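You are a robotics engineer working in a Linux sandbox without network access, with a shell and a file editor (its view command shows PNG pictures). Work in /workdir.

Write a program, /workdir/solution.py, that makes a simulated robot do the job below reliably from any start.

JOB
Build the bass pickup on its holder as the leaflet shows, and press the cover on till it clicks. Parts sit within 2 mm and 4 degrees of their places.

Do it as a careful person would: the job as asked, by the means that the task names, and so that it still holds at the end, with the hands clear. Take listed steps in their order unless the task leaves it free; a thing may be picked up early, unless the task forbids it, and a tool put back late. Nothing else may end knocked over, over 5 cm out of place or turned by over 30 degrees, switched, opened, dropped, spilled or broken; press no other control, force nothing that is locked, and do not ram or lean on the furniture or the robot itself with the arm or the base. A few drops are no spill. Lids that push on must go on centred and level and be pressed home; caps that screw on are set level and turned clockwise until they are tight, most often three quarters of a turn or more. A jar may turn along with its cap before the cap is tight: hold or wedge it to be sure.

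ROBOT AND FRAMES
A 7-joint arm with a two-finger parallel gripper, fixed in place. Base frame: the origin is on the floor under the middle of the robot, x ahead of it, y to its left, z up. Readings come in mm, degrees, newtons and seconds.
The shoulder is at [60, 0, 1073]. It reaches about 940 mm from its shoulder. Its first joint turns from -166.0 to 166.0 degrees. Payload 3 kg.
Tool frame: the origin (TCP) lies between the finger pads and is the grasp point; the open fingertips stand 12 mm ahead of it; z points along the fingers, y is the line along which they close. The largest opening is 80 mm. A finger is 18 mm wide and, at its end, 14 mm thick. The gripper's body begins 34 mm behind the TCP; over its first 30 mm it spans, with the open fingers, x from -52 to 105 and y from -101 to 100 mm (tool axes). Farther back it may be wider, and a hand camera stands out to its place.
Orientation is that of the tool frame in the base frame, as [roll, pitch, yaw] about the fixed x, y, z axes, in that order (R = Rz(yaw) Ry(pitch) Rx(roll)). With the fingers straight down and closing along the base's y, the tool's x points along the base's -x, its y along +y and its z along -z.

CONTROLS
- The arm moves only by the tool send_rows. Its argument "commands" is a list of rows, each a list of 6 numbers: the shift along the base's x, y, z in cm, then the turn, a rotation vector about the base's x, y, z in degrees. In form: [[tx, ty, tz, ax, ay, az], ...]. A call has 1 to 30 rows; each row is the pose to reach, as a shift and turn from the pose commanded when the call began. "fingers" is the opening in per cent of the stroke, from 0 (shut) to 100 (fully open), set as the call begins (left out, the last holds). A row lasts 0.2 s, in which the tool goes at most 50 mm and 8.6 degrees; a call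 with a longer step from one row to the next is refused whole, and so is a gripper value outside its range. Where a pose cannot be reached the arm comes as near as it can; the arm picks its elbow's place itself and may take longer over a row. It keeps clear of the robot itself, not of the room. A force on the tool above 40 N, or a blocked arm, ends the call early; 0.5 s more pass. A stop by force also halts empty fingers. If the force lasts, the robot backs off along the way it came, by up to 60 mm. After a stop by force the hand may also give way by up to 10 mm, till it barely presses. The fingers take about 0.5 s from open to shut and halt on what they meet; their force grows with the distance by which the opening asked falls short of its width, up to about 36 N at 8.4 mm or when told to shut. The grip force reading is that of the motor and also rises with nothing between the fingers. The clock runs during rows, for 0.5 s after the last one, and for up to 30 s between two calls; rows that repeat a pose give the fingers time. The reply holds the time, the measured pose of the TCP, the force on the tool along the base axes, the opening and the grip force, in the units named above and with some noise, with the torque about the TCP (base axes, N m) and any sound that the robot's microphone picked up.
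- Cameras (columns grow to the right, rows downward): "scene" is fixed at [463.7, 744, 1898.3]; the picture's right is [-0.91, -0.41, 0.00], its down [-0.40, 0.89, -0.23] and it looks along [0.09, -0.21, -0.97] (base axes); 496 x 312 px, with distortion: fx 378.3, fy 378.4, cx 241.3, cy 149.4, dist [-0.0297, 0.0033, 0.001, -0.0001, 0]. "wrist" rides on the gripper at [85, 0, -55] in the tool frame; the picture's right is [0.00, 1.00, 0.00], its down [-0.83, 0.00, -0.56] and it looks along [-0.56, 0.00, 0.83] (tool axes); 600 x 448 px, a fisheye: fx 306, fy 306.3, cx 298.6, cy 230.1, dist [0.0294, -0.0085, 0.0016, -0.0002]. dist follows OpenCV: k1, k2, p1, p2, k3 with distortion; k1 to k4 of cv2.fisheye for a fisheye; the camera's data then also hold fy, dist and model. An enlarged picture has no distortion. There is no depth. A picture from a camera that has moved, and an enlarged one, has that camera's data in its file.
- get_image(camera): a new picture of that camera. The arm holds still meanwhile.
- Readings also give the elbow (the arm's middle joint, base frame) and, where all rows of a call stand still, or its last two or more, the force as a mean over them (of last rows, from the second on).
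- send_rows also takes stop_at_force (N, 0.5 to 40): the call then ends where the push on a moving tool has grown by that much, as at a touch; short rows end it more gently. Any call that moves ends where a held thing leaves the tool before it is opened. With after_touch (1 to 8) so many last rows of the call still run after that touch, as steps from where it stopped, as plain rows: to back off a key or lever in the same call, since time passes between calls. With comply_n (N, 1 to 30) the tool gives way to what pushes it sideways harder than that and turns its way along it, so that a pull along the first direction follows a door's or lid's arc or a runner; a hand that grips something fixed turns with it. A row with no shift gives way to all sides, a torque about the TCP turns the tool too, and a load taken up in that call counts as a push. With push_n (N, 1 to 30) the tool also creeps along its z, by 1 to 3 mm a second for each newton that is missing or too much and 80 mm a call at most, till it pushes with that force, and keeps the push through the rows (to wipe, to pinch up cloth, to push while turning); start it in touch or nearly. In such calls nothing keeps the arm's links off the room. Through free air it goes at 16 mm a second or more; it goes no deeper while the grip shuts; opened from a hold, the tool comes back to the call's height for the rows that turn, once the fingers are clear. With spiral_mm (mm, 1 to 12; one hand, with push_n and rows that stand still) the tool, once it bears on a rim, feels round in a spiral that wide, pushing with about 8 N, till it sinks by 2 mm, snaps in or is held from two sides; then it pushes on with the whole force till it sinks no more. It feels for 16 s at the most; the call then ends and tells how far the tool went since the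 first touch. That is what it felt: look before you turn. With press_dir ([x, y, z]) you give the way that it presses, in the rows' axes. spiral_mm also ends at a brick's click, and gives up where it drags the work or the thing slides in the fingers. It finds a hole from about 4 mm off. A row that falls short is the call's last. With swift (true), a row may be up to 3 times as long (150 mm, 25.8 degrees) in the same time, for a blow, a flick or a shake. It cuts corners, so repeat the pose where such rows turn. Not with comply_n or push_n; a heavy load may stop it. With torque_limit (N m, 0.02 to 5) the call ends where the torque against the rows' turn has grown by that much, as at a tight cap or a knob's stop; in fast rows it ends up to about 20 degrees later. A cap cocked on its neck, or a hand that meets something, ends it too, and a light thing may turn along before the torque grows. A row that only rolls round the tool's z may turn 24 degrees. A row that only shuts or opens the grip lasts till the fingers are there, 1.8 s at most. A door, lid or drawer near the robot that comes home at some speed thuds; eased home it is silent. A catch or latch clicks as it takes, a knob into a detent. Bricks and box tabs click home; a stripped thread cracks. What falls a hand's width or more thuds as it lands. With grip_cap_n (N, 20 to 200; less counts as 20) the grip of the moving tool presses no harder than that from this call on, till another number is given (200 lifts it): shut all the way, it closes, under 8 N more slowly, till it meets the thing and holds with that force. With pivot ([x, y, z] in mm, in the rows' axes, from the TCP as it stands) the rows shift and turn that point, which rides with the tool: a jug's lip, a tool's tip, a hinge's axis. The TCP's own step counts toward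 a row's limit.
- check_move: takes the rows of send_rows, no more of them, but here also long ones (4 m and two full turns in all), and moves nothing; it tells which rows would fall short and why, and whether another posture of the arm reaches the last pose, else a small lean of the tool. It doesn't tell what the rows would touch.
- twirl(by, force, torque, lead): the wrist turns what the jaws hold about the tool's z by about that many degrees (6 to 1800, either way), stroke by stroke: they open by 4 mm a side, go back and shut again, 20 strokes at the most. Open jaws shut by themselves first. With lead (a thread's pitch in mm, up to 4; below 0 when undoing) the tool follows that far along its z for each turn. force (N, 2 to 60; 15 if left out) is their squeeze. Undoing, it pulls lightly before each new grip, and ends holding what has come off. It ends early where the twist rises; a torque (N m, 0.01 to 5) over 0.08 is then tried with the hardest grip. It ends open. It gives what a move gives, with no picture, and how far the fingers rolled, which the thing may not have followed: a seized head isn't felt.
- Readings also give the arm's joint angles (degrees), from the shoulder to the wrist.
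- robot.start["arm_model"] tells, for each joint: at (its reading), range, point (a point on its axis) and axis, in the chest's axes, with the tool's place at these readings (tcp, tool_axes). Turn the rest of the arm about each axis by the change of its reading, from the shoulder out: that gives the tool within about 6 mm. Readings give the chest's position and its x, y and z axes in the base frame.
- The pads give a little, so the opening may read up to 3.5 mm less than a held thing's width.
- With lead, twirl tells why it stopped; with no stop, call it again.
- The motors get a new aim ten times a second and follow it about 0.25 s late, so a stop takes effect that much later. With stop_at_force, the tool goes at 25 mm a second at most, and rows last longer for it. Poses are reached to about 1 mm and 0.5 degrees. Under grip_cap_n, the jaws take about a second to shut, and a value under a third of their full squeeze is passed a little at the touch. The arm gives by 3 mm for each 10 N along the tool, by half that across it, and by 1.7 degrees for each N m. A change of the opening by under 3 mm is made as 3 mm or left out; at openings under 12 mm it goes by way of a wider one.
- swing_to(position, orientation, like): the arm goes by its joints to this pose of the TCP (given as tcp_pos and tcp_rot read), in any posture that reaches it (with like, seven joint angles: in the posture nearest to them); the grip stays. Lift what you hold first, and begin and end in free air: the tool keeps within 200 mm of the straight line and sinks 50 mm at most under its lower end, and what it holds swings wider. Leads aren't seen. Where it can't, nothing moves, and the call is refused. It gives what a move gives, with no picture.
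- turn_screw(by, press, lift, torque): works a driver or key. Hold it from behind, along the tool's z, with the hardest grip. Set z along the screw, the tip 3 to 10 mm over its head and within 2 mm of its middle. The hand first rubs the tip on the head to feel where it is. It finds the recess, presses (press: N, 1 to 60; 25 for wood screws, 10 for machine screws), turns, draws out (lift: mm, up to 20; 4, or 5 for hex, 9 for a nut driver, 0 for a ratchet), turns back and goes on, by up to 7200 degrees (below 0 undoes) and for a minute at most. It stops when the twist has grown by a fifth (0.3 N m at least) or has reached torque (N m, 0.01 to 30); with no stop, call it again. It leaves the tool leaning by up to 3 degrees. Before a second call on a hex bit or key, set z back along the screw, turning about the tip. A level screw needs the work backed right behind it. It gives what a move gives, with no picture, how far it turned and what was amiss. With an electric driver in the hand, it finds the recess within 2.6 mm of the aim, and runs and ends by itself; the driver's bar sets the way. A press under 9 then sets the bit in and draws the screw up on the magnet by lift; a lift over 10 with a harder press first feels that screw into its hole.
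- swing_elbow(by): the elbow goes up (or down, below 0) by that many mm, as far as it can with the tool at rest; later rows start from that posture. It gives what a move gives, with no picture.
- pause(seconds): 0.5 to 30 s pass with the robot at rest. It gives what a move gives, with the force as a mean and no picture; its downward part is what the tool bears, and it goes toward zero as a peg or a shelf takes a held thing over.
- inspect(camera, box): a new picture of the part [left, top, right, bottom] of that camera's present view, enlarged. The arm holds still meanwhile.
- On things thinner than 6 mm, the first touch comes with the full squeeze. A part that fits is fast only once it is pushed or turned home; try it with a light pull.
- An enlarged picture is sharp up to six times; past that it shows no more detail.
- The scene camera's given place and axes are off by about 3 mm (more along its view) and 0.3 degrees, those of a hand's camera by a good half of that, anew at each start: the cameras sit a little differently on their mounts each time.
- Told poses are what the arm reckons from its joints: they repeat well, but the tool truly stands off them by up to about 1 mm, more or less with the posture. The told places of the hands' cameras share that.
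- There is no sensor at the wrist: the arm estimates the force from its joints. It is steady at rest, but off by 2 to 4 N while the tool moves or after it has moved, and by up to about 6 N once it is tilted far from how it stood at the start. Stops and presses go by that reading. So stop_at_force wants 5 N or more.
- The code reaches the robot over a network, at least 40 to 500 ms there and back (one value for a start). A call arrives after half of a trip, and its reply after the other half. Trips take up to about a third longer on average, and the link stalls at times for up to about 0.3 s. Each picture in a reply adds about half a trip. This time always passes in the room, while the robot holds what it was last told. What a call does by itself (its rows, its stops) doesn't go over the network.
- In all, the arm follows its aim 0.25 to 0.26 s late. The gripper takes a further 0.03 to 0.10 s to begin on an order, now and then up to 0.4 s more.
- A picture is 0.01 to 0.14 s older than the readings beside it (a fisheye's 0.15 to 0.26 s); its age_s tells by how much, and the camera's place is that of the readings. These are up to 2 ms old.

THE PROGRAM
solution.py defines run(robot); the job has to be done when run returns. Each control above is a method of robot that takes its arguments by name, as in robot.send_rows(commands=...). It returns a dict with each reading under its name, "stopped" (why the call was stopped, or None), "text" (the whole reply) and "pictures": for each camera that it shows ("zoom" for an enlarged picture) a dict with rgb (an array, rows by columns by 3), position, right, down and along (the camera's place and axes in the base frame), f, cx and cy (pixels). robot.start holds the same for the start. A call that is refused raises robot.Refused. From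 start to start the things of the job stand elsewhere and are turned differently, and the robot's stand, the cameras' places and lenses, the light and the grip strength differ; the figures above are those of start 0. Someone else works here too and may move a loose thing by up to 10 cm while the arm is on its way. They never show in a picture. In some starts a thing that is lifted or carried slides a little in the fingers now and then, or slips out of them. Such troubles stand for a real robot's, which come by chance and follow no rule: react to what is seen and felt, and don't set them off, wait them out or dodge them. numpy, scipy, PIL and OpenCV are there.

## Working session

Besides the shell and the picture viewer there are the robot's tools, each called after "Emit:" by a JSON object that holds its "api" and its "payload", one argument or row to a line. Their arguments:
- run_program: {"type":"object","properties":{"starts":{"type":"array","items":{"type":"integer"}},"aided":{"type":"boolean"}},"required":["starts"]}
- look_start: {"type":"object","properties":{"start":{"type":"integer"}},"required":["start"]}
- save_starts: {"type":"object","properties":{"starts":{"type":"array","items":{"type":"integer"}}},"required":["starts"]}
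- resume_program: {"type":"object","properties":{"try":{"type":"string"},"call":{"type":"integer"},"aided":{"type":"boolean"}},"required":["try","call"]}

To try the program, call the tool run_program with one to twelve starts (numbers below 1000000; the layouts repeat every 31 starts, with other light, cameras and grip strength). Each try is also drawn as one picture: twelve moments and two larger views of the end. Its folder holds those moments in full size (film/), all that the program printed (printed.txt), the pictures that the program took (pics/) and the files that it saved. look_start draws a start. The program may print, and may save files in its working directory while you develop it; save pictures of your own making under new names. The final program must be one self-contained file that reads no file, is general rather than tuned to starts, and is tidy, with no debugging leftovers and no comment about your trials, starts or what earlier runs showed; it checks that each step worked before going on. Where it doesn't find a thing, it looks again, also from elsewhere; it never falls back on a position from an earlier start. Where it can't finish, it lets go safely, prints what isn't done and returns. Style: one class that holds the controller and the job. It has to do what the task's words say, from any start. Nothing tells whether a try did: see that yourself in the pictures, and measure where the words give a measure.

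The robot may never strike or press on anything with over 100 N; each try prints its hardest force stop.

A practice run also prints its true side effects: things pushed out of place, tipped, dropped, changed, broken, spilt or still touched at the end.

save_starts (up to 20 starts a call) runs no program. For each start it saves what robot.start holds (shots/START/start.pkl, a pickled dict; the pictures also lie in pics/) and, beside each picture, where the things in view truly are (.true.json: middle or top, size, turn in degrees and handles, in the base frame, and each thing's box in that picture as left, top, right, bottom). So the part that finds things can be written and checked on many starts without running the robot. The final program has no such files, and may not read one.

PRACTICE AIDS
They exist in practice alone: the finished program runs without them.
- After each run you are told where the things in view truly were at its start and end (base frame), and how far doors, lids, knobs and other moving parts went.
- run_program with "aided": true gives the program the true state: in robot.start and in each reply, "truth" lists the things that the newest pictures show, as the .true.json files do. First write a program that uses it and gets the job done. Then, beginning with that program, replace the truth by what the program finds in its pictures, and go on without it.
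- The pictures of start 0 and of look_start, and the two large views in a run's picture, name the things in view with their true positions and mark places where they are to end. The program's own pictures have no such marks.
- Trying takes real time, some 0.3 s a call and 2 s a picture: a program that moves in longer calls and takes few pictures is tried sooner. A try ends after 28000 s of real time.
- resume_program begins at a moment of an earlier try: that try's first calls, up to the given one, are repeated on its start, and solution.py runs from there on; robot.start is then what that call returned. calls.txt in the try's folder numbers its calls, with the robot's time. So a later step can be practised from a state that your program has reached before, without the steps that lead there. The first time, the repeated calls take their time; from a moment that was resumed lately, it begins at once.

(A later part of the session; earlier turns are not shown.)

Emit:
{"api": "run_program", "payload": {
  "starts": [287,288,291,293,297,298,299,300,301,302,303,304],
  "aided": true
}}

```text
start 287: the program ran to its end; ended at 989 s after 449 calls; force stops 0; side effects: none; picture: runs/059_start287/film.png
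truly, at the start (base frame, mm): pickup baseplate middle [377.0, 672.0, 913.0], turned -30.0 degrees; bar magnet middle [284.0, 597.0, 920.0], turned -90.0 degrees; wound coil middle [556.0, 663.0, 907.0], turned 18.0 degrees; pole piece middle [296.0, 536.0, 918.0], turned 114.0 degrees; pole piece middle [293.0, 443.0, 909.0], turned -145.0 degrees; pole piece middle [382.0, 543.0, 905.0], turned 91.0 degrees; pole piece middle [338.0, 545.0, 918.0], turned 16.0 degrees; pickup cover middle [640.0, 491.0, 912.0], turned -22.0 degrees; leaflet middle [458.0, 310.0, 1033.0], turned 180.0 degrees
truly, at the end (base frame, mm): pickup baseplate middle [465.0, 562.0, 930.0], turned -180.0 degrees; wound coil middle [465.0, 562.0, 937.0], turned 0.0 degrees; pole piece middle [455.0, 562.0, 940.0], turned 81.0 degrees; pole piece middle [474.0, 562.0, 940.0], turned -42.0 degrees; pole piece middle [493.0, 562.0, 940.0], turned -163.0 degrees; pole piece middle [436.0, 562.0, 940.0], turned -13.0 degrees; pickup cover middle [465.0, 562.0, 936.0], turned 0.0 degrees; pickup parts board middle [315.0, 562.0, 908.0], turned -180.0 degrees; leaflet middle [458.0, 310.0, 1033.0], turned 180.0 degrees; blue bar clamp handle middle [458.0, 709.0, 747.0], turned to -0.0 degrees (shut 0.0, open 360.0); blue bar clamp pad middle [554.0, 709.0, 747.0], slid to -0.0 (shut 0.0, open 25.0); blue bar clamp jaw middle [515.0, 710.0, 734.0], slid to 0.0 (shut 0.0, open 420.0); fret spacing card middle [848.0, 551.0, 902.0], turned 118.0 degrees; blue bar clamp middle [640.0, 710.0, 734.0], turned -180.0 degrees; grey bar clamp handle middle [438.0, 719.0, 608.0], turned to 0.0 degrees (shut 0.0, open 360.0); grey bar clamp pad middle [534.0, 719.0, 608.0], slid to 0.0 (shut 0.0, open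 25.0)
truly, parts that move: blue bar clamp handle turns from 0 (shut) to 360 (open) degrees: -0 at the start, -0 to -0 on the way, -0 at the end; blue bar clamp pad slides from 0 (shut) to 25 (open) mm: -0 at the start, -0 to -0 on the way, -0 at the end; blue bar clamp jaw slides from 0 (shut) to 420 (open) mm: 0 at the start, 0 to 0 on the way, 0 at the end; grey bar clamp handle turns from 0 (shut) to 360 (open) degrees: 0 at the start, 0 to 0 on the way, 0 at the end; grey bar clamp pad slides from 0 (shut) to 25 (open) mm: 0 at the start, 0 to 0 on the way, 0 at the end; grey bar clamp jaw slides from 0 (shut) to 420 (open) mm: 0 at the start, 0 to 0 on the way, 0 at the end; outer handscrew handle turns from 0 (shut) to 360 (open) degrees: -0 at the start, -0 to -0 on the way, -0 at the end; handscrew jaw turns from -12 (shut) to 38 (open) degrees: -0 at the start, -0 to -0 on the way, -0 at the end
95 put_down baseplate
360 Trying again: the arm cannot take the planned posture.
622 Trying again: the pole piece cannot be reached.
674 Trying again: the pole piece is not where it was.
722 Trying again: the pole piece is not where it was.
807 put_down pole piece
986 The pickup is built, and its cover has clicked home.
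989 built 8 real 2843s cpu 504s views 95

start 288: the program ran to its end; ended at 738 s after 333 calls; force stops 0; side effects: none; picture: runs/059_start288/film.png
truly, at the start (base frame, mm): pickup baseplate middle [361.0, 528.0, 917.0], turned 72.0 degrees; bar magnet middle [409.0, 358.0, 903.0], turned 9.0 degrees; wound coil middle [544.0, 364.0, 907.0], turned -29.0 degrees; pole piece middle [522.0, 353.0, 909.0], turned 55.0 degrees; pole piece middle [621.0, 401.0, 909.0], turned 53.0 degrees; pole piece middle [594.0, 347.0, 909.0], turned 178.0 degrees; pole piece middle [420.0, 411.0, 909.0], turned -114.0 degrees; pickup cover middle [692.0, 414.0, 912.0], turned -122.0 degrees; pickup parts board middle [298.0, 482.0, 908.0], turned -178.0 degrees; leaflet middle [455.0, 208.0, 1033.0], turned 180.0 degrees
truly, at the end (base frame, mm): pickup baseplate middle [465.0, 462.0, 930.0], turned 0.0 degrees; wound coil middle [466.0, 462.0, 937.0], turned 0.0 degrees; pole piece middle [494.0, 462.0, 940.0], turned 100.0 degrees; pole piece middle [475.0, 462.0, 940.0], turned 100.0 degrees; pole piece middle [456.0, 462.0, 940.0], turned 88.0 degrees; pole piece middle [437.0, 462.0, 940.0], turned 160.0 degrees; pickup cover middle [465.0, 462.0, 936.0], turned 0.0 degrees; pickup parts board middle [298.0, 482.0, 908.0], turned -178.0 degrees; leaflet middle [455.0, 208.0, 1033.0], turned 180.0 degrees; blue bar clamp handle middle [458.0, 609.0, 747.0], turned to -0.0 degrees (shut 0.0, open 360.0); blue bar clamp pad middle [554.0, 609.0, 747.0], slid to -0.0 (shut 0.0, open 25.0); blue bar clamp jaw middle [515.0, 610.0, 734.0], slid to 0.0 (shut 0.0, open 420.0); fret spacing card middle [848.0, 451.0, 902.0], turned 118.0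 degrees; blue bar clamp middle [640.0, 610.0, 734.0], turned -180.0 degrees; grey bar clamp handle middle [438.0, 619.0, 608.0], turned to 0.0 degrees (shut 0.0, open 360.0); outer handscrew handle middle [845.0, 273.0, 926.0], turned to -0.0 degrees (shut 0.0, open 360.0)
truly, parts that move: blue bar clamp handle turns from 0 (shut) to 360 (open) degrees: -0 at the start, -0 to -0 on the way, -0 at the end; blue bar clamp pad slides from 0 (shut) to 25 (open) mm: -0 at the start, -0 to -0 on the way, -0 at the end; blue bar clamp jaw slides from 0 (shut) to 420 (open) mm: 0 at the start, 0 to 0 on the way, 0 at the end; grey bar clamp handle turns from 0 (shut) to 360 (open) degrees: 0 at the start, 0 to 0 on the way, 0 at the end; grey bar clamp jaw slides from 0 (shut) to 420 (open) mm: 0 at the start, 0 to 0 on the way, 0 at the end; outer handscrew handle turns from 0 (shut) to 360 (open) degrees: -0 at the start, -0 to -0 on the way, -0 at the end; handscrew jaw turns from -12 (shut) to 38 (open) degrees: -0 at the start, -0 to -0 on the way, -0 at the end; inner handscrew handle turns from 0 (shut) to 360 (open) degrees: -0 at the start, -0 to -0 on the way, -0 at the end
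177 put_down magnet
736 The pickup is built, and its cover has clicked home.
738 built 8 real 2365s cpu 387s views 68

start 291: the program ran to its end; ended at 895 s after 402 calls; force stops 0; side effects: none; picture: runs/059_start291/film.png
truly, at the start (base frame, mm): pickup baseplate middle [309.0, 614.0, 925.0], turned -90.0 degrees; bar magnet middle [549.0, 572.0, 911.0], turned 78.0 degrees; wound coil middle [579.0, 577.0, 907.0], turned -70.0 degrees; pole piece middle [343.0, 437.0, 909.0], turned -8.0 degrees; pickup cover middle [679.0, 556.0, 912.0], turned 128.0 degrees; pickup parts board middle [292.0, 579.0, 908.0], turned -180.0 degrees
truly, at the end (base frame, mm): pickup baseplate middle [465.0, 562.0, 930.0], turned -180.0 degrees; wound coil middle [465.0, 562.0, 937.0], turned 179.0 degrees; pole piece middle [475.0, 562.0, 940.0], turned 100.0 degrees; pole piece middle [494.0, 562.0, 940.0], turned -160.0 degrees; pole piece middle [437.0, 562.0, 940.0], turned 139.0 degrees; pole piece middle [456.0, 562.0, 940.0], turned 49.0 degrees; pickup cover middle [465.0, 562.0, 936.0], turned 179.0 degrees; pickup parts board middle [292.0, 579.0, 908.0], turned -180.0 degrees; leaflet middle [455.0, 308.0, 1033.0], turned 180.0 degrees; blue bar clamp handle middle [459.0, 709.0, 747.0], turned to -0.0 degrees (shut 0.0, open 360.0); blue bar clamp pad middle [554.0, 709.0, 747.0], slid to -0.0 (shut 0.0, open 25.0); blue bar clamp jaw middle [515.0, 709.0, 734.0], slid to 0.0 (shut 0.0, open 420.0); fret spacing card middle [849.0, 551.0, 902.0], turned 118.0 degrees; blue bar clamp middle [640.0, 709.0, 734.0], turned 180.0 degrees; grey bar clamp handle middle [439.0, 719.0, 608.0], turned to 0.0 degrees (shut 0.0,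 open 360.0); grey bar clamp pad middle [535.0, 719.0, 608.0], slid to 0.0 (shut 0.0, open 25.0)
truly, parts that move: blue bar clamp handle turns from 0 (shut) to 360 (open) degrees: -0 at the start, -0 to -0 on the way, -0 at the end; blue bar clamp pad slides from 0 (shut) to 25 (open) mm: -0 at the start, -0 to -0 on the way, -0 at the end; blue bar clamp jaw slides from 0 (shut) to 420 (open) mm: 0 at the start, 0 to 0 on the way, 0 at the end; grey bar clamp handle turns from 0 (shut) to 360 (open) degrees: 0 at the start, 0 to 0 on the way, 0 at the end; grey bar clamp jaw slides from 0 (shut) to 420 (open) mm: 0 at the start, 0 to 0 on the way, 0 at the end; grey bar clamp pad slides from 0 (shut) to 25 (open) mm: 0 at the start, 0 to 0 on the way, 0 at the end; outer handscrew handle turns from 0 (shut) to 360 (open) degrees: -0 at the start, -0 to -0 on the way, -0 at the end; handscrew jaw turns from -12 (shut) to 38 (open) degrees: -0 at the start, -0 to -0 on the way, -0 at the end
138 drag [ 27.8 -85.6   0. ] p 15 r20 room 49
248 put_down magnet
728 drag [-72.8 -52.9   0. ] p 35 r20 room 29
892 The pickup is built, and its cover has clicked home.
895 built 8 real 2721s cpu 492s views 80

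start 293: the program ran to its end; ended at 814 s after 335 calls; force stops 0; side effects: none; picture: runs/059_start293/film.png
truly, at the start (base frame, mm): pickup baseplate middle [270.0, 673.0, 925.0], turned -93.0 degrees; bar magnet middle [251.0, 528.0, 915.0], turned -80.0 degrees; wound coil middle [535.0, 540.0, 907.0], turned 79.0 degrees; pole piece middle [392.0, 714.0, 909.0], turned 74.0 degrees; pole piece middle [460.0, 681.0, 909.0], turned -82.0 degrees; pole piece middle [324.0, 700.0, 909.0], turned -116.0 degrees; pickup cover middle [577.0, 656.0, 912.0], turned 102.0 degrees; leaflet middle [405.0, 358.0, 1033.0], turned 180.0 degrees
truly, at the end (base frame, mm): pickup baseplate middle [415.0, 612.0, 930.0], turned -180.0 degrees; wound coil middle [415.0, 612.0, 937.0], turned 0.0 degrees; pole piece middle [425.0, 613.0, 940.0], turned 44.0 degrees; pole piece middle [444.0, 613.0, 940.0], turned -110.0 degrees; pole piece middle [387.0, 612.0, 940.0], turned -180.0 degrees; pole piece middle [406.0, 612.0, 940.0], turned -131.0 degrees; pickup cover middle [415.0, 612.0, 936.0], turned -180.0 degrees; pickup parts board middle [250.0, 639.0, 908.0], turned 177.0 degrees; leaflet middle [405.0, 358.0, 1033.0], turned 180.0 degrees; blue bar clamp handle middle [409.0, 759.0, 747.0], turned to -0.0 degrees (shut 0.0, open 360.0); blue bar clamp pad middle [505.0, 759.0, 747.0], slid to -0.0 (shut 0.0, open 25.0); blue bar clamp jaw middle [465.0, 759.0, 734.0], slid to 0.0 (shut 0.0, open 420.0); fret spacing card middle [799.0, 601.0, 902.0], turned 118.0 degrees; blue bar clamp middle [590.0, 759.0, 734.0], turned 180.0 degrees; grey bar clamp handle middle [389.0, 769.0, 608.0], turned to 0.0 degrees (shut 0.0, open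 360.0); outer handscrew handle middle [795.0, 423.0, 926.0], turned to -0.0 degrees (shut 0.0, open 360.0)
truly, parts that move: blue bar clamp handle turns from 0 (shut) to 360 (open) degrees: -0 at the start, -0 to -0 on the way, -0 at the end; blue bar clamp pad slides from 0 (shut) to 25 (open) mm: -0 at the start, -0 to -0 on the way, -0 at the end; blue bar clamp jaw slides from 0 (shut) to 420 (open) mm: 0 at the start, 0 to 0 on the way, 0 at the end; grey bar clamp handle turns from 0 (shut) to 360 (open) degrees: 0 at the start, 0 to 0 on the way, 0 at the end; grey bar clamp jaw slides from 0 (shut) to 420 (open) mm: 0 at the start, 0 to 0 on the way, 0 at the end; outer handscrew handle turns from 0 (shut) to 360 (open) degrees: -0 at the start, -0 to -0 on the way, -0 at the end; handscrew jaw turns from -12 (shut) to 38 (open) degrees: -0 at the start, -0 to -0 on the way, -0 at the end
639 drag [-45.  -77.9   0. ] p 35 r20 room 27
811 The pickup is built, and its cover has clicked home.
814 built 8 real 2573s cpu 417s views 69

start 297: the program ran to its end; ended at 768 s after 361 calls; force stops 1, the hardest at 40 N; side effects: none; picture: runs/059_start297/film.png
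truly, at the start (base frame, mm): pickup baseplate middle [322.0, 367.0, 918.0], turned 169.0 degrees; bar magnet middle [351.0, 629.0, 903.0], turned 161.0 degrees; wound coil middle [88.0, 609.0, 907.0], turned 155.0 degrees; pole piece middle [416.0, 598.0, 909.0], turned -74.0 degrees; pole piece middle [416.0, 458.0, 909.0], turned 49.0 degrees; pole piece middle [301.0, 679.0, 909.0], turned 83.0 degrees; pole piece middle [457.0, 524.0, 909.0], turned -147.0 degrees; pickup cover middle [237.0, 671.0, 912.0], turned 137.0 degrees; pickup parts board middle [431.0, 373.0, 908.0], turned -42.0 degrees
truly, at the end (base frame, mm): pickup baseplate middle [335.0, 497.0, 930.0], turned 135.0 degrees; wound coil middle [335.0, 497.0, 937.0], turned 134.0 degrees; pole piece middle [355.0, 477.0, 940.0], turned -134.0 degrees; pole piece middle [315.0, 518.0, 940.0], turned 64.0 degrees; pole piece middle [328.0, 504.0, 940.0], turned 55.0 degrees; pole piece middle [342.0, 491.0, 940.0], turned 168.0 degrees; pickup cover middle [335.0, 497.0, 936.0], turned 134.0 degrees; pickup parts board middle [431.0, 373.0, 908.0], turned -42.0 degrees; leaflet middle [521.0, 669.0, 1033.0], turned -45.0 degrees; blue bar clamp handle middle [235.0, 388.0, 747.0], turned to -0.0 degrees (shut 0.0, open 360.0); blue bar clamp pad middle [167.0, 456.0, 747.0], slid to -0.0 (shut 0.0, open 25.0); blue bar clamp jaw middle [195.0, 428.0, 734.0], slid to 0.0 (shut 0.0, open 420.0); fret spacing card middle [71.0, 776.0, 902.0], turned -107.0 degrees; blue bar clamp middle [106.0, 516.0, 734.0], turned -45.0 degrees; grey bar clamp handle middle [242.0, 367.0, 608.0], turned to 0.0 degrees (shut 0.0, open 360.0); outer handscrew handle middle [200.0, 899.0, 926.0], turned to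 -0.0 degrees (shut 0.0, open 360.0)
truly, parts that move: blue bar clamp handle turns from 0 (shut) to 360 (open) degrees: -0 at the start, -0 to -0 on the way, -0 at the end; blue bar clamp jaw slides from 0 (shut) to 420 (open) mm: 0 at the start, 0 to 0 on the way, 0 at the end; blue bar clamp pad slides from 0 (shut) to 25 (open) mm: -0 at the start, -0 to -0 on the way, -0 at the end; grey bar clamp handle turns from 0 (shut) to 360 (open) degrees: 0 at the start, 0 to 0 on the way, 0 at the end; grey bar clamp jaw slides from 0 (shut) to 420 (open) mm: 0 at the start, 0 to 0 on the way, 0 at the end; grey bar clamp pad slides from 0 (shut) to 25 (open) mm: 0 at the start, 0 to 0 on the way, 0 at the end; outer handscrew handle turns from 0 (shut) to 360 (open) degrees: -0 at the start, -0 to -0 on the way, -0 at the end; handscrew jaw turns from -12 (shut) to 38 (open) degrees: -0 at the start, -0 to -0 on the way, -0 at the end
166 put_down magnet
178 Trying again: the arm was stopped: stopped in row 1: the force on the tool passed its limit at 40 N (the readi
309 Trying again: the coil has been moved.
765 The pickup is built, and its cover has clicked home.
768 built 8 real 2533s cpu 433s views 81

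start 298: the program ran to its end; ended at 1019 s after 442 calls; force stops 0; side effects: none; picture: runs/059_start298/film.png
truly, at the start (base frame, mm): pickup baseplate middle [303.0, 621.0, 925.0], turned -91.0 degrees; bar magnet middle [523.0, 696.0, 903.0], turned 95.0 degrees; wound coil middle [616.0, 669.0, 907.0], turned 87.0 degrees; pickup cover middle [527.0, 595.0, 912.0], turned 101.0 degrees
truly, at the end (base frame, mm): pickup baseplate middle [416.0, 612.0, 930.0], turned 180.0 degrees; wound coil middle [416.0, 612.0, 937.0], turned 0.0 degrees; pole piece middle [444.0, 613.0, 940.0], turned -118.0 degrees; pole piece middle [387.0, 613.0, 940.0], turned -82.0 degrees; pole piece middle [425.0, 612.0, 940.0], turned -49.0 degrees; pole piece middle [407.0, 613.0, 940.0], turned 130.0 degrees; pickup cover middle [416.0, 612.0, 936.0], turned -180.0 degrees; pickup parts board middle [284.0, 587.0, 908.0], turned 179.0 degrees; leaflet middle [398.0, 357.0, 1033.0], turned -179.0 degrees; blue bar clamp handle middle [409.0, 759.0, 747.0], turned to -0.0 degrees (shut 0.0, open 360.0); blue bar clamp pad middle [505.0, 759.0, 747.0], slid to -0.0 (shut 0.0, open 25.0); blue bar clamp jaw middle [465.0, 759.0, 734.0], slid to 0.0 (shut 0.0, open 420.0); fret spacing card middle [799.0, 601.0, 902.0], turned 118.0 degrees; blue bar clamp middle [590.0, 759.0, 734.0], turned 180.0 degrees; grey bar clamp handle middle [389.0, 769.0, 608.0], turned to 0.0 degrees (shut 0.0, open 360.0); grey bar clamp pad middle [485.0, 769.0, 608.0], slid to 0.0 (shut 0.0, open 25.0)
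truly, parts that move: blue bar clamp handle turns from 0 (shut) to 360 (open) degrees: -0 at the start, -0 to -0 on the way, -0 at the end; blue bar clamp jaw slides from 0 (shut) to 420 (open) mm: 0 at the start, 0 to 0 on the way, 0 at the end; blue bar clamp pad slides from 0 (shut) to 25 (open) mm: -0 at the start, -0 to -0 on the way, -0 at the end; grey bar clamp handle turns from 0 (shut) to 360 (open) degrees: 0 at the start, 0 to 0 on the way, 0 at the end; grey bar clamp pad slides from 0 (shut) to 25 (open) mm: 0 at the start, 0 to 0 on the way, 0 at the end; grey bar clamp jaw slides from 0 (shut) to 420 (open) mm: 0 at the start, 0 to 0 on the way, 0 at the end; outer handscrew handle turns from 0 (shut) to 360 (open) degrees: -0 at the start, -0 to -0 on the way, -0 at the end; handscrew jaw turns from -12 (shut) to 38 (open) degrees: -0 at the start, -0 to -0 on the way, -0 at the end
174 put_down magnet
269 drag [-15. -26.   0.] p 45 r8 room 12
336 drag [ 27.8 -85.6   0. ] p 45 r-20 room 22
413 drag [-30. -52.   0.] p 15 r-20 room 16
531 Trying again: something keeps the fingers from the coil.
1016 The pickup is built, and its cover has clicked home.
1019 built 8 real 2946s cpu 570s views 93

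start 299: the program ran to its end; ended at 1691 s after 759 calls; force stops 0; side effects: none; picture: runs/059_start299/film.png
truly, at the start (base frame, mm): pickup baseplate middle [569.0, 404.0, 915.0], turned 20.0 degrees; bar magnet middle [334.0, 426.0, 920.0], turned -142.0 degrees; wound coil middle [631.0, 420.0, 907.0], turned -106.0 degrees; pole piece middle [692.0, 498.0, 909.0], turned 132.0 degrees; pole piece middle [462.0, 460.0, 909.0], turned -151.0 degrees; pole piece middle [424.0, 409.0, 909.0], turned -114.0 degrees; pole piece middle [424.0, 443.0, 905.0], turned -92.0 degrees; pickup cover middle [699.0, 567.0, 912.0], turned 19.0 degrees; leaflet middle [505.0, 258.0, 1033.0], turned 180.0 degrees; pickup parts board middle [365.0, 512.0, 908.0], turned 180.0 degrees
truly, at the end (base frame, mm): pickup baseplate middle [515.0, 512.0, 930.0], turned -180.0 degrees; wound coil middle [515.0, 512.0, 937.0], turned -180.0 degrees; pole piece middle [430.0, 389.0, 905.0], turned 51.0 degrees; pickup cover middle [699.0, 567.0, 912.0], turned 19.0 degrees; pickup parts board middle [365.0, 512.0, 908.0], turned 180.0 degrees; leaflet middle [505.0, 258.0, 1033.0], turned 180.0 degrees; blue bar clamp handle middle [509.0, 659.0, 747.0], turned to -0.0 degrees (shut 0.0, open 360.0); blue bar clamp jaw middle [565.0, 659.0, 734.0], slid to 0.0 (shut 0.0, open 420.0); blue bar clamp pad middle [604.0, 659.0, 747.0], slid to -0.0 (shut 0.0, open 25.0)
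truly, parts that move: outer handscrew handle turns from 0 (shut) to 360 (open) degrees: -0 at the start, -0 to -0 on the way, -0 at the end; blue bar clamp pad slides from 0 (shut) to 25 (open) mm: -0 at the start, -0 to -0 on the way, -0 at the end; blue bar clamp jaw slides from 0 (shut) to 420 (open) mm: 0 at the start, 0 to 0 on the way, 0 at the end; blue bar clamp handle turns from 0 (shut) to 360 (open) degrees: -0 at the start, -0 to -0 on the way, -0 at the end; grey bar clamp handle turns from 0 (shut) to 360 (open) degrees: 0 at the start, 0 to 0 on the way, 0 at the end; grey bar clamp jaw slides from 0 (shut) to 420 (open) mm: 0 at the start, 0 to 0 on the way, 0 at the end; handscrew jaw turns from -12 (shut) to 38 (open) degrees: -0 at the start, -0 to -0 on the way, -0 at the end; grey bar clamp pad slides from 0 (shut) to 25 (open) mm: 0 at the start, 0 to 0 on the way, 0 at the end
535 Trying again: the pole piece is not where it was.
633 Trying again: the fingers missed the pole piece.
669 Trying again: the pole piece is not where it was.
716 Trying again: the pole piece cannot be reached.
768 Trying again: the pole piece is not where it was.
819 Trying again: the pole piece is not where it was.
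863 Trying again: the pole piece is not where it was.
913 Trying again: the pole piece is not where it was.
957 Trying again: the pole piece cannot be reached.
1017 Trying again: the pole piece is not where it was.
1065 Trying again: the pole piece cannot be reached.
1115 Trying again: the pole piece is not where it was.
1151 Trying again: the pole piece is not where it was.
1196 Trying again: the pole piece cannot be reached.
1249 Trying again: the pole piece is not where it was.
1306 Trying again: the pole piece cannot be reached.
1356 Trying again: the pole piece is not where it was.
1403 Trying again: the pole piece is not where it was.
1458 Trying again: the pole piece is not where it was.
1504 Trying again: the pole piece is not where it was.
1552 Trying again: the pole piece is not where it was.
1591 Trying again: the pole piece is not where it was.
1632 Trying again: the pole piece is not where it was.
1678 Trying again: the pole piece is not where it was.
1678 Giving up: the pole piece is not where it was. Not done: seat the pole piece, seat the cover, press the cover 
1691 built 6 real 3594s cpu 798s views 190

start 300: the program ran to its end; ended at 745 s after 330 calls; force stops 0; side effects: none; picture: runs/059_start300/film.png
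truly, at the start (base frame, mm): pickup baseplate middle [343.0, 456.0, 925.0], turned 83.0 degrees; bar magnet middle [429.0, 553.0, 903.0], turned -66.0 degrees; wound coil middle [601.0, 414.0, 907.0], turned -94.0 degrees; pole piece middle [625.0, 350.0, 909.0], turned -46.0 degrees; pole piece middle [437.0, 410.0, 909.0], turned -31.0 degrees; pole piece middle [367.0, 322.0, 909.0], turned -178.0 degrees; pole piece middle [479.0, 565.0, 909.0], turned -84.0 degrees; pickup cover middle [590.0, 524.0, 912.0], turned -106.0 degrees; pickup parts board middle [329.0, 480.0, 908.0], turned 174.0 degrees; leaflet middle [455.0, 208.0, 1033.0], turned 180.0 degrees
truly, at the end (base frame, mm): pickup baseplate middle [466.0, 462.0, 930.0], turned 0.0 degrees; wound coil middle [466.0, 462.0, 937.0], turned 0.0 degrees; pole piece middle [494.0, 462.0, 940.0], turned -151.0 degrees; pole piece middle [437.0, 462.0, 940.0], turned -122.0 degrees; pole piece middle [456.0, 462.0, 940.0], turned 122.0 degrees; pole piece middle [475.0, 462.0, 940.0], turned -40.0 degrees; pickup cover middle [466.0, 462.0, 936.0], turned 0.0 degrees; pickup parts board middle [329.0, 480.0, 908.0], turned 174.0 degrees; leaflet middle [455.0, 208.0, 1033.0], turned 180.0 degrees; blue bar clamp handle middle [459.0, 609.0, 747.0], turned to -0.0 degrees (shut 0.0, open 360.0); blue bar clamp pad middle [554.0, 609.0, 747.0], slid to -0.0 (shut 0.0, open 25.0); blue bar clamp jaw middle [515.0, 609.0, 734.0], slid to 0.0 (shut 0.0, open 420.0); fret spacing card middle [849.0, 451.0, 902.0], turned 118.0 degrees; blue bar clamp middle [640.0, 609.0, 734.0], turned 180.0 degrees; grey bar clamp handle middle [439.0, 619.0, 608.0], turned to 0.0 degrees (shut 0.0, open 360.0); outer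 handscrew handle middle [845.0, 273.0, 926.0], turned to -0.0 degrees (shut 0.0, open 360.0)
truly, parts that move: blue bar clamp handle turns from 0 (shut) to 360 (open) degrees: -0 at the start, -0 to -0 on the way, -0 at the end; blue bar clamp jaw slides from 0 (shut) to 420 (open) mm: 0 at the start, 0 to 0 on the way, 0 at the end; blue bar clamp pad slides from 0 (shut) to 25 (open) mm: -0 at the start, -0 to -0 on the way, -0 at the end; grey bar clamp handle turns from 0 (shut) to 360 (open) degrees: 0 at the start, 0 to 0 on the way, 0 at the end; grey bar clamp jaw slides from 0 (shut) to 420 (open) mm: 0 at the start, 0 to 0 on the way, 0 at the end; outer handscrew handle turns from 0 (shut) to 360 (open) degrees: -0 at the start, -0 to -0 on the way, -0 at the end; handscrew jaw turns from -12 (shut) to 38 (open) degrees: -0 at the start, -0 to -0 on the way, -0 at the end; inner handscrew handle turns from 0 (shut) to 360 (open) degrees: -0 at the start, -0 to -0 on the way, -0 at the end
234 Trying again: the coil has been moved.
741 The pickup is built, and its cover has clicked home.
744 built 8 real 2451s cpu 390s views 70

start 301: the program ran to its end; ended at 711 s after 316 calls; force stops 0; side effects: none; picture: runs/059_start301/film.png
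truly, at the start (base frame, mm): pickup baseplate middle [543.0, 184.0, 923.0], turned -25.0 degrees; bar magnet middle [614.0, 363.0, 903.0], turned 39.0 degrees; wound coil middle [516.0, 454.0, 907.0], turned 18.0 degrees; pole piece middle [321.0, 379.0, 909.0], turned -26.0 degrees; pole piece middle [397.0, 431.0, 909.0], turned -125.0 degrees; pole piece middle [438.0, 461.0, 909.0], turned 35.0 degrees; pickup cover middle [327.0, 569.0, 912.0], turned -110.0 degrees; pickup parts board middle [597.0, 246.0, 908.0], turned -45.0 degrees
truly, at the end (base frame, mm): pickup baseplate middle [476.0, 356.0, 930.0], turned -45.0 degrees; wound coil middle [477.0, 355.0, 937.0], turned -45.0 degrees; pole piece middle [470.0, 362.0, 940.0], turned -2.0 degrees; pole piece middle [457.0, 375.0, 940.0], turned -27.0 degrees; pole piece middle [483.0, 349.0, 940.0], turned -141.0 degrees; pole piece middle [497.0, 335.0, 940.0], turned 22.0 degrees; pickup cover middle [476.0, 356.0, 936.0], turned -45.0 degrees; pickup parts board middle [597.0, 246.0, 908.0], turned -45.0 degrees; leaflet middle [662.0, 528.0, 1033.0], turned -45.0 degrees; blue bar clamp handle middle [376.0, 247.0, 747.0], turned to -0.0 degrees (shut 0.0, open 360.0); fret spacing card middle [213.0, 635.0, 902.0], turned -107.0 degrees; blue bar clamp middle [248.0, 375.0, 734.0], turned -45.0 degrees; outer handscrew handle middle [341.0, 758.0, 926.0], turned to -0.0 degrees (shut 0.0, open 360.0)
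truly, parts that move: blue bar clamp handle turns from 0 (shut) to 360 (open) degrees: -0 at the start, -0 to -0 on the way, -0 at the end; blue bar clamp jaw slides from 0 (shut) to 420 (open) mm: 0 at the start, 0 to 0 on the way, 0 at the end; blue bar clamp pad slides from 0 (shut) to 25 (open) mm: -0 at the start, -0 to -0 on the way, -0 at the end; grey bar clamp handle turns from 0 (shut) to 360 (open) degrees: 0 at the start, 0 to 0 on the way, 0 at the end; grey bar clamp jaw slides from 0 (shut) to 420 (open) mm: 0 at the start, 0 to 0 on the way, 0 at the end; grey bar clamp pad slides from 0 (shut) to 25 (open) mm: 0 at the start, 0 to 0 on the way, 0 at the end; outer handscrew handle turns from 0 (shut) to 360 (open) degrees: -0 at the start, -0 to -0 on the way, -0 at the end; handscrew jaw turns from -12 (shut) to 38 (open) degrees: -0 at the start, -0 to -0 on the way, -0 at the end
708 The pickup is built, and its cover has clicked home.
711 built 8 real 2245s cpu 352s views 63

start 302: the program ran to its end; ended at 629 s after 301 calls; force stops 0; side effects: none; picture: runs/059_start302/film.png
truly, at the start (base frame, mm): pickup baseplate middle [421.0, 335.0, 913.0], turned -106.0 degrees; bar magnet middle [582.0, 364.0, 903.0], turned 67.0 degrees; wound coil middle [420.0, 547.0, 907.0], turned -172.0 degrees; pole piece middle [388.0, 459.0, 909.0], turned -84.0 degrees; pickup cover middle [547.0, 601.0, 912.0], turned 95.0 degrees
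truly, at the end (base frame, mm): pickup baseplate middle [489.0, 415.0, 930.0], turned -90.0 degrees; wound coil middle [489.0, 414.0, 937.0], turned -90.0 degrees; pole piece middle [489.0, 405.0, 940.0], turned 160.0 degrees; pole piece middle [489.0, 443.0, 940.0], turned -78.0 degrees; pole piece middle [489.0, 424.0, 940.0], turned 78.0 degrees; pole piece middle [489.0, 386.0, 940.0], turned -101.0 degrees; pickup cover middle [489.0, 415.0, 936.0], turned 90.0 degrees; pickup parts board middle [505.0, 243.0, 908.0], turned -89.0 degrees; leaflet middle [744.0, 409.0, 1033.0], turned -90.0 degrees; blue bar clamp handle middle [341.0, 408.0, 747.0], turned to -0.0 degrees (shut 0.0, open 360.0); blue bar clamp pad middle [341.0, 504.0, 747.0], slid to -0.0 (shut 0.0, open 25.0); blue bar clamp jaw middle [340.0, 465.0, 734.0], slid to 0.0 (shut 0.0, open 420.0); fret spacing card middle [499.0, 798.0, 902.0], turned -152.0 degrees; blue bar clamp middle [341.0, 590.0, 734.0], turned -90.0 degrees; grey bar clamp handle middle [331.0, 388.0, 608.0], turned to 0.0 degrees (shut 0.0, open 360.0); grey bar clamp pad middle [331.0, 484.0, 608.0], slid to 0.0 (shut 0.0, open 25.0)
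truly, parts that move: blue bar clamp handle turns from 0 (shut) to 360 (open) degrees: -0 at the start, -0 to -0 on the way, -0 at the end; blue bar clamp pad slides from 0 (shut) to 25 (open) mm: -0 at the start, -0 to -0 on the way, -0 at the end; blue bar clamp jaw slides from 0 (shut) to 420 (open) mm: 0 at the start, 0 to 0 on the way, 0 at the end; grey bar clamp handle turns from 0 (shut) to 360 (open) degrees: 0 at the start, 0 to 0 on the way, 0 at the end; grey bar clamp jaw slides from 0 (shut) to 420 (open) mm: 0 at the start, 0 to 0 on the way, 0 at the end; grey bar clamp pad slides from 0 (shut) to 25 (open) mm: 0 at the start, 0 to 0 on the way, 0 at the end; outer handscrew handle turns from 0 (shut) to 360 (open) degrees: -0 at the start, -0 to -0 on the way, -0 at the end; handscrew jaw turns from -12 (shut) to 38 (open) degrees: -0 at the start, -0 to -0 on the way, -0 at the end
626 The pickup is built, and its cover has clicked home.
629 built 8 real 2143s cpu 351s views 63

start 303: the program ran to its end; ended at 741 s after 329 calls; force stops 0; side effects: none; picture: runs/059_start303/film.png
truly, at the start (base frame, mm): pickup baseplate middle [533.0, 268.0, 913.0], turned 38.0 degrees; bar magnet middle [322.0, 465.0, 903.0], turned -146.0 degrees; wound coil middle [296.0, 405.0, 907.0], turned 145.0 degrees; pole piece middle [373.0, 330.0, 909.0], turned 108.0 degrees; pole piece middle [518.0, 504.0, 909.0], turned -124.0 degrees; pole piece middle [464.0, 482.0, 909.0], turned 18.0 degrees; pole piece middle [380.0, 537.0, 909.0], turned 22.0 degrees; pickup cover middle [273.0, 545.0, 912.0], turned 113.0 degrees; pickup parts board middle [516.0, 331.0, 908.0], turned -52.0 degrees; blue bar clamp handle middle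 [305.0, 318.0, 747.0], turned to -0.0 degrees (shut 0.0, open 360.0)
truly, at the end (base frame, mm): pickup baseplate middle [405.0, 426.0, 930.0], turned 135.0 degrees; wound coil middle [405.0, 426.0, 937.0], turned 135.0 degrees; pole piece middle [425.0, 406.0, 940.0], turned 122.0 degrees; pole piece middle [411.0, 419.0, 940.0], turned 176.0 degrees; pole piece middle [398.0, 433.0, 940.0], turned 4.0 degrees; pole piece middle [384.0, 446.0, 940.0], turned 4.0 degrees; pickup cover middle [405.0, 426.0, 936.0], turned 135.0 degrees; pickup parts board middle [516.0, 331.0, 908.0], turned -52.0 degrees; leaflet middle [591.0, 599.0, 1033.0], turned -45.0 degrees; blue bar clamp handle middle [305.0, 318.0, 747.0], turned to -0.0 degrees (shut 0.0, open 360.0); blue bar clamp pad middle [238.0, 385.0, 747.0], slid to -0.0 (shut 0.0, open 25.0); blue bar clamp jaw middle [265.0, 357.0, 734.0], slid to 0.0 (shut 0.0, open 420.0); fret spacing card middle [142.0, 705.0, 902.0], turned -107.0 degrees; blue bar clamp middle [177.0, 446.0, 734.0], turned -45.0 degrees; grey bar clamp handle middle [313.0, 296.0, 608.0], turned to 0.0 degrees (shut 0.0, open 360.0); grey bar clamp pad middle [245.0, 364.0, 608.0], slid to 0.0 (shut 0.0, open 25.0)
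truly, parts that move: blue bar clamp handle turns from 0 (shut) to 360 (open) degrees: -0 at the start, -0 to -0 on the way, -0 at the end; blue bar clamp jaw slides from 0 (shut) to 420 (open) mm: 0 at the start, 0 to 0 on the way, 0 at the end; blue bar clamp pad slides from 0 (shut) to 25 (open) mm: -0 at the start, -0 to -0 on the way, -0 at the end; grey bar clamp handle turns from 0 (shut) to 360 (open) degrees: 0 at the start, 0 to 0 on the way, 0 at the end; grey bar clamp jaw slides from 0 (shut) to 420 (open) mm: 0 at the start, 0 to 0 on the way, 0 at the end; grey bar clamp pad slides from 0 (shut) to 25 (open) mm: 0 at the start, 0 to 0 on the way, 0 at the end; outer handscrew handle turns from 0 (shut) to 360 (open) degrees: -0 at the start, -0 to -0 on the way, -0 at the end
180 put_down magnet
738 The pickup is built, and its cover has clicked home.
741 built 8 real 2380s cpu 387s views 68

start 304: the program ran to its end; ended at 1086 s after 427 calls; force stops 0; side effects: none; picture: runs/059_start304/film.png
truly, at the start (base frame, mm): pickup baseplate middle [333.0, 647.0, 925.0], turned -90.0 degrees; bar magnet middle [270.0, 600.0, 912.0], turned 154.0 degrees; wound coil middle [693.0, 619.0, 907.0], turned -19.0 degrees; pole piece middle [285.0, 690.0, 918.0], turned 91.0 degrees; pole piece middle [393.0, 550.0, 909.0], turned 2.0 degrees; pole piece middle [415.0, 701.0, 909.0], turned -129.0 degrees; pole piece middle [569.0, 508.0, 909.0], turned 81.0 degrees; pickup cover middle [670.0, 527.0, 912.0], turned -146.0 degrees
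truly, at the end (base frame, mm): pickup baseplate middle [465.0, 612.0, 930.0], turned 180.0 degrees; wound coil middle [466.0, 613.0, 937.0], turned 0.0 degrees; pole piece middle [494.0, 613.0, 940.0], turned 92.0 degrees; pole piece middle [456.0, 613.0, 940.0], turned 47.0 degrees; pole piece middle [475.0, 613.0, 940.0], turned -136.0 degrees; pole piece middle [437.0, 613.0, 940.0], turned 110.0 degrees; pickup cover middle [465.0, 612.0, 936.0], turned 180.0 degrees; pickup parts board middle [315.0, 611.0, 908.0], turned -180.0 degrees; leaflet middle [473.0, 350.0, 1033.0], turned -179.0 degrees; blue bar clamp handle middle [459.0, 759.0, 747.0], turned to -0.0 degrees (shut 0.0, open 360.0); blue bar clamp pad middle [555.0, 759.0, 747.0], slid to -0.0 (shut 0.0, open 25.0); blue bar clamp jaw middle [515.0, 759.0, 734.0], slid to 0.0 (shut 0.0, open 420.0); fret spacing card middle [849.0, 601.0, 902.0], turned 118.0 degrees; blue bar clamp middle [640.0, 759.0, 734.0], turned 180.0 degrees; grey bar clamp handle middle [439.0, 769.0, 608.0], turned to 0.0 degrees (shut 0.0, open 360.0); grey bar clamp pad middle [535.0, 769.0, 608.0], slid to 0.0 (shut 0.0, open 25.0)
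truly, parts that move: outer handscrew handle turns from 0 (shut) to 360 (open) degrees: -0 at the start, -0 to -0 on the way, -0 at the end; blue bar clamp handle turns from 0 (shut) to 360 (open) degrees: -0 at the start, -0 to -0 on the way, -0 at the end; blue bar clamp jaw slides from 0 (shut) to 420 (open) mm: 0 at the start, 0 to 0 on the way, 0 at the end; blue bar clamp pad slides from 0 (shut) to 25 (open) mm: -0 at the start, -0 to -0 on the way, -0 at the end; grey bar clamp handle turns from 0 (shut) to 360 (open) degrees: 0 at the start, 0 to 0 on the way, 0 at the end; grey bar clamp jaw slides from 0 (shut) to 420 (open) mm: 0 at the start, 0 to 0 on the way, 0 at the end; grey bar clamp pad slides from 0 (shut) to 25 (open) mm: 0 at the start, 0 to 0 on the way, 0 at the end; handscrew jaw turns from -12 (shut) to 38 (open) degrees: -0 at the start, -0 to -0 on the way, -0 at the end
195 Trying again: something keeps the fingers from the magnet.
282 put_down magnet
378 drag [-88.  -18.7   0. ] p 45 r8 room 10
506 the forearm leant on something, up to 4 N
511 Trying again: something keeps the fingers from the coil.
1083 The pickup is built, and its cover has clicked home.
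1086 built 8 real 2835s cpu 490s views 88
```

```bash
cd /workdir; awk '$1>=535 && $1<=1070' runs/059_start299/log.txt | grep -v "swing\|lined\|advance" | sed -E 's/cove\[[^]]*\]0\.[0-9]+ //' | cut -c1-170; echo; awk '$1>=166 && $1<=179' runs/059_start297/log.txt | cut -c1-170
```

```text
535  fit#48 rest pole v[49, 50] 0.39 [503.6 564.7 903.3 h-179.9 t90.0] d [-11.9   5.6   0.3   0.2  90.    0.1] E [-10.7  52.8 -36.7]
535 !! Trying again: the pole piece is not where it was.
573 survey v51 pole[414.1 440.9 904.7 h-0.4 t90.0]0.12
573 plan st15 pole piece ('[416.8 440.9 915.6 h179.8 t148.0]', 'w', 9.5, 'p', -32, 4.8, 14.5)
591  fit#49 rest pole v[55, 56] 0.57 [414.2 443.4 903.7 h177.8 t90.0] d [-0.1 -2.6 -1.  -0.  -0.  -1.3] E [ 0.3 -0.2 -1.3]
591 plan st16 pole piece ('[416.9 443.4 914.6 h178.5 t148.0]', 'w', 9.5, 'p', -32, 6.3, 14.5)
627   feel left -0.1 F [-0.1 -0.3 -0.1]
629  fit#50 rest pole v[56, 57] 0.68 [433.2 442.9 903.8 h178.8 t90.0] d [ 0.1  0.   0.1  0.   0.  -0. ] E [  7.7 -54.   -1.2]
631   feel left 0.3 F [0.7 0.3 1.6]
633 !! Trying again: the fingers missed the pole piece.
653 survey v58 pole[532.0 659.4 900.0 h-0.0 t0.0]0.16
653 plan st18 pole piece ('[530.7 658.6 925.5 h30.0 t152.0]', 'w', 9.5, 'p', 28, 1.2, 19.5)
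669  fit#51 rest pole v[62, 63] 0.26 [529.4 666.5 900.2 h-0.2 t0.0] d [ 1.2  7.5  0.2  0.  -0.  -0.2] E [ 81.9 131.1 -30.3]
669 !! Trying again: the pole piece is not where it was.
699 survey v64 pole[438.7 384.8 904.7 h131.7 t90.0]0.15
699 plan st20 pole piece ('[428.1 396.7 915.4 h131.9 t153.0]', 'w', 9.5, 'p', -27, 4.2, 14.5)
716  fit#52 rest pole v[68, 69] 0.57 [436.8 383.9 904.0 h139.7 t89.5] d [ 2.1  0.2 -0.7 -0.5 -0.2  8.9] E [ 0.3 -1.1 -0.9]
716 plan st21 pole piece None
716 !! Trying again: the pole piece cannot be reached.
752 survey v70 pole[515.1 561.3 903.0 h0.0 t0.0]0.07
752 plan st23 pole piece ('[515.4 562.6 928.1 h75.0 t160.0]', 'w', 9.5, 'p', 20, 1.4, 19.5)
768  fit#53 rest pole v[74, 75] 0.44 [513.2 561.5 899.8 h0.0 t0.0] d [-0.9  1.7 -3.2 -0.  -0.   0. ] E [ 37.4  34.1 -30.7]
768 !! Trying again: the pole piece is not where it was.
806 survey v76 pole[515.9 463.3 903.0 h-0.0 t0.0]0.11
806 plan st25 pole piece ('[515.9 464.7 928.5 h90.0 t152.0]', 'w', 9.5, 'p', 28, 0.9, 19.5)
819  fit#54 rest pole v[80, 81] 0.27 [514.2 464.7 903.4 h-0.0 t0.0] d [ 1.4  1.7  0.4 -0.   0.  -0. ] E [-47.3   9.8 -27.1]
819 !! Trying again: the pole piece is not where it was.
848 survey v82 pole[515.3 465.1 900.0 h-0.0 t0.0]0.07
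848 plan st27 pole piece ('[515.3 460.4 925.1 h90.0 t160.0]', 'w', 9.5, 'p', 20, 1.2, 19.5)
863  fit#55 rest pole v[86, 87] 0.45 [503.5 459.5 903.6 h-0.6 t90.0] d [  5.4  11.8   3.6  57.9 -68.9  -0. ] E [-25.4  47.2 -36.4]
863 !! Trying again: the pole piece is not where it was.
898 survey v88 pole[532.6 659.1 900.0 h0.0 t0.0]0.11
898 plan st29 pole piece ('[531.2 658.3 925.5 h30.0 t152.0]', 'w', 9.5, 'p', 28, 1.2, 19.5)
913  fit#56 rest pole v[92, 93] 0.26 [533.0 666.4 900.4 h0.0 t0.0] d [ 4.1  6.1  0.4  0.  -0.   0. ] E [ 85.1 129.2 -30.1]
913 !! Trying again: the pole piece is not where it was.
939 survey v94 pole[438.5 384.6 904.7 h-48.9 t90.0]0.10
939 plan st31 pole piece ('[427.9 396.6 915.4 h131.6 t153.0]', 'w', 9.5, 'p', -27, 4.2, 14.5)
957  fit#57 rest pole v[98, 99] 0.56 [437.0 383.7 903.6 h-41.2 t90.6] d [ 1.7  0.4 -1.1  0.5  0.2  9.2] E [ 0.1 -0.8 -1.5]
957 plan st32 pole piece None
957 !! Trying again: the pole piece cannot be reached.
990 survey v100 pole[476.3 660.8 904.7 h-80.5 t90.0]0.05
990 plan st34 pole piece ('[476.1 662.4 915.5 h95.6 t137.0]', 'w', 9.5, 'p', 43, 2.5, 19.5)
1017  fit#58 rest pole v[104, 105] 0.47 [454.6 674.1 908.2 h179.4 t90.0] d [ 15.4  20.3   3.5   0.    0.  -95.6] E [163.5   5.9 -31.8]
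1017 !! Trying again: the pole piece is not where it was.
1041 survey v106 pole[718.0 571.1 922.0 h-0.0 t0.0]0.06
1041 plan st36 pole piece ('[716.4 570.6 947.7 h15.0 t144.0]', 'w', 9.5, 'p', 36, 2.4, 19.5)
1065  fit#59 rest pole v[110, 111] 0.48 [729.8 560.1 916.7 h177.4 t85.9] d [  8.5 -13.6  -5.3 -56.2  82.9  92.8] E [192.3   7.3 -22.6]
1065 plan st37 pole piece None
1065 !! Trying again: the pole piece cannot be reached.

166  fit#10 held magn v[17] 0.89 [349.9 628.7 954.4 h-18.8 t1.0] d [-0.8  0.  -1.1  0.   0.9  0.1] E [-1.2 -0.3 -0.6]
166 TOOK magnet w 62.7
166 !! put_down magnet
171   swing [333.5 516.5 972.6 h62.8 t160.2] [  61    7    1  133   -1   20 -179] off [ 1. -1.] room [50. 50.]
172   swing [293.3 397.4 955.1 h54.9 t160.0] [  59   -9    0  156   -6   13 -170] off [ 1. -1.] room [50. 50.]
173  fit#11 held magn v[18] 0.87 [292.9 396.7 939.5 h-35.0 t0.8] d [-0.1  0.  -0.2 -0.  -0.1  0. ] E [-0.2 -0.1 -0.5]
177   feel left 0.5 F [0.5 0.6 2.5]
177   stop [293.3 396.8 915.8] F [-0.3  0.7  1.7] w 69.8 row 1: the force on the tool passed its limit at 40 N (the readings ar
178 !! Trying again: the arm was stopped: stopped in row 1: the force on the tool passed its limit at 40 N (the readings are from after the stop); the commanded pose is n
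```

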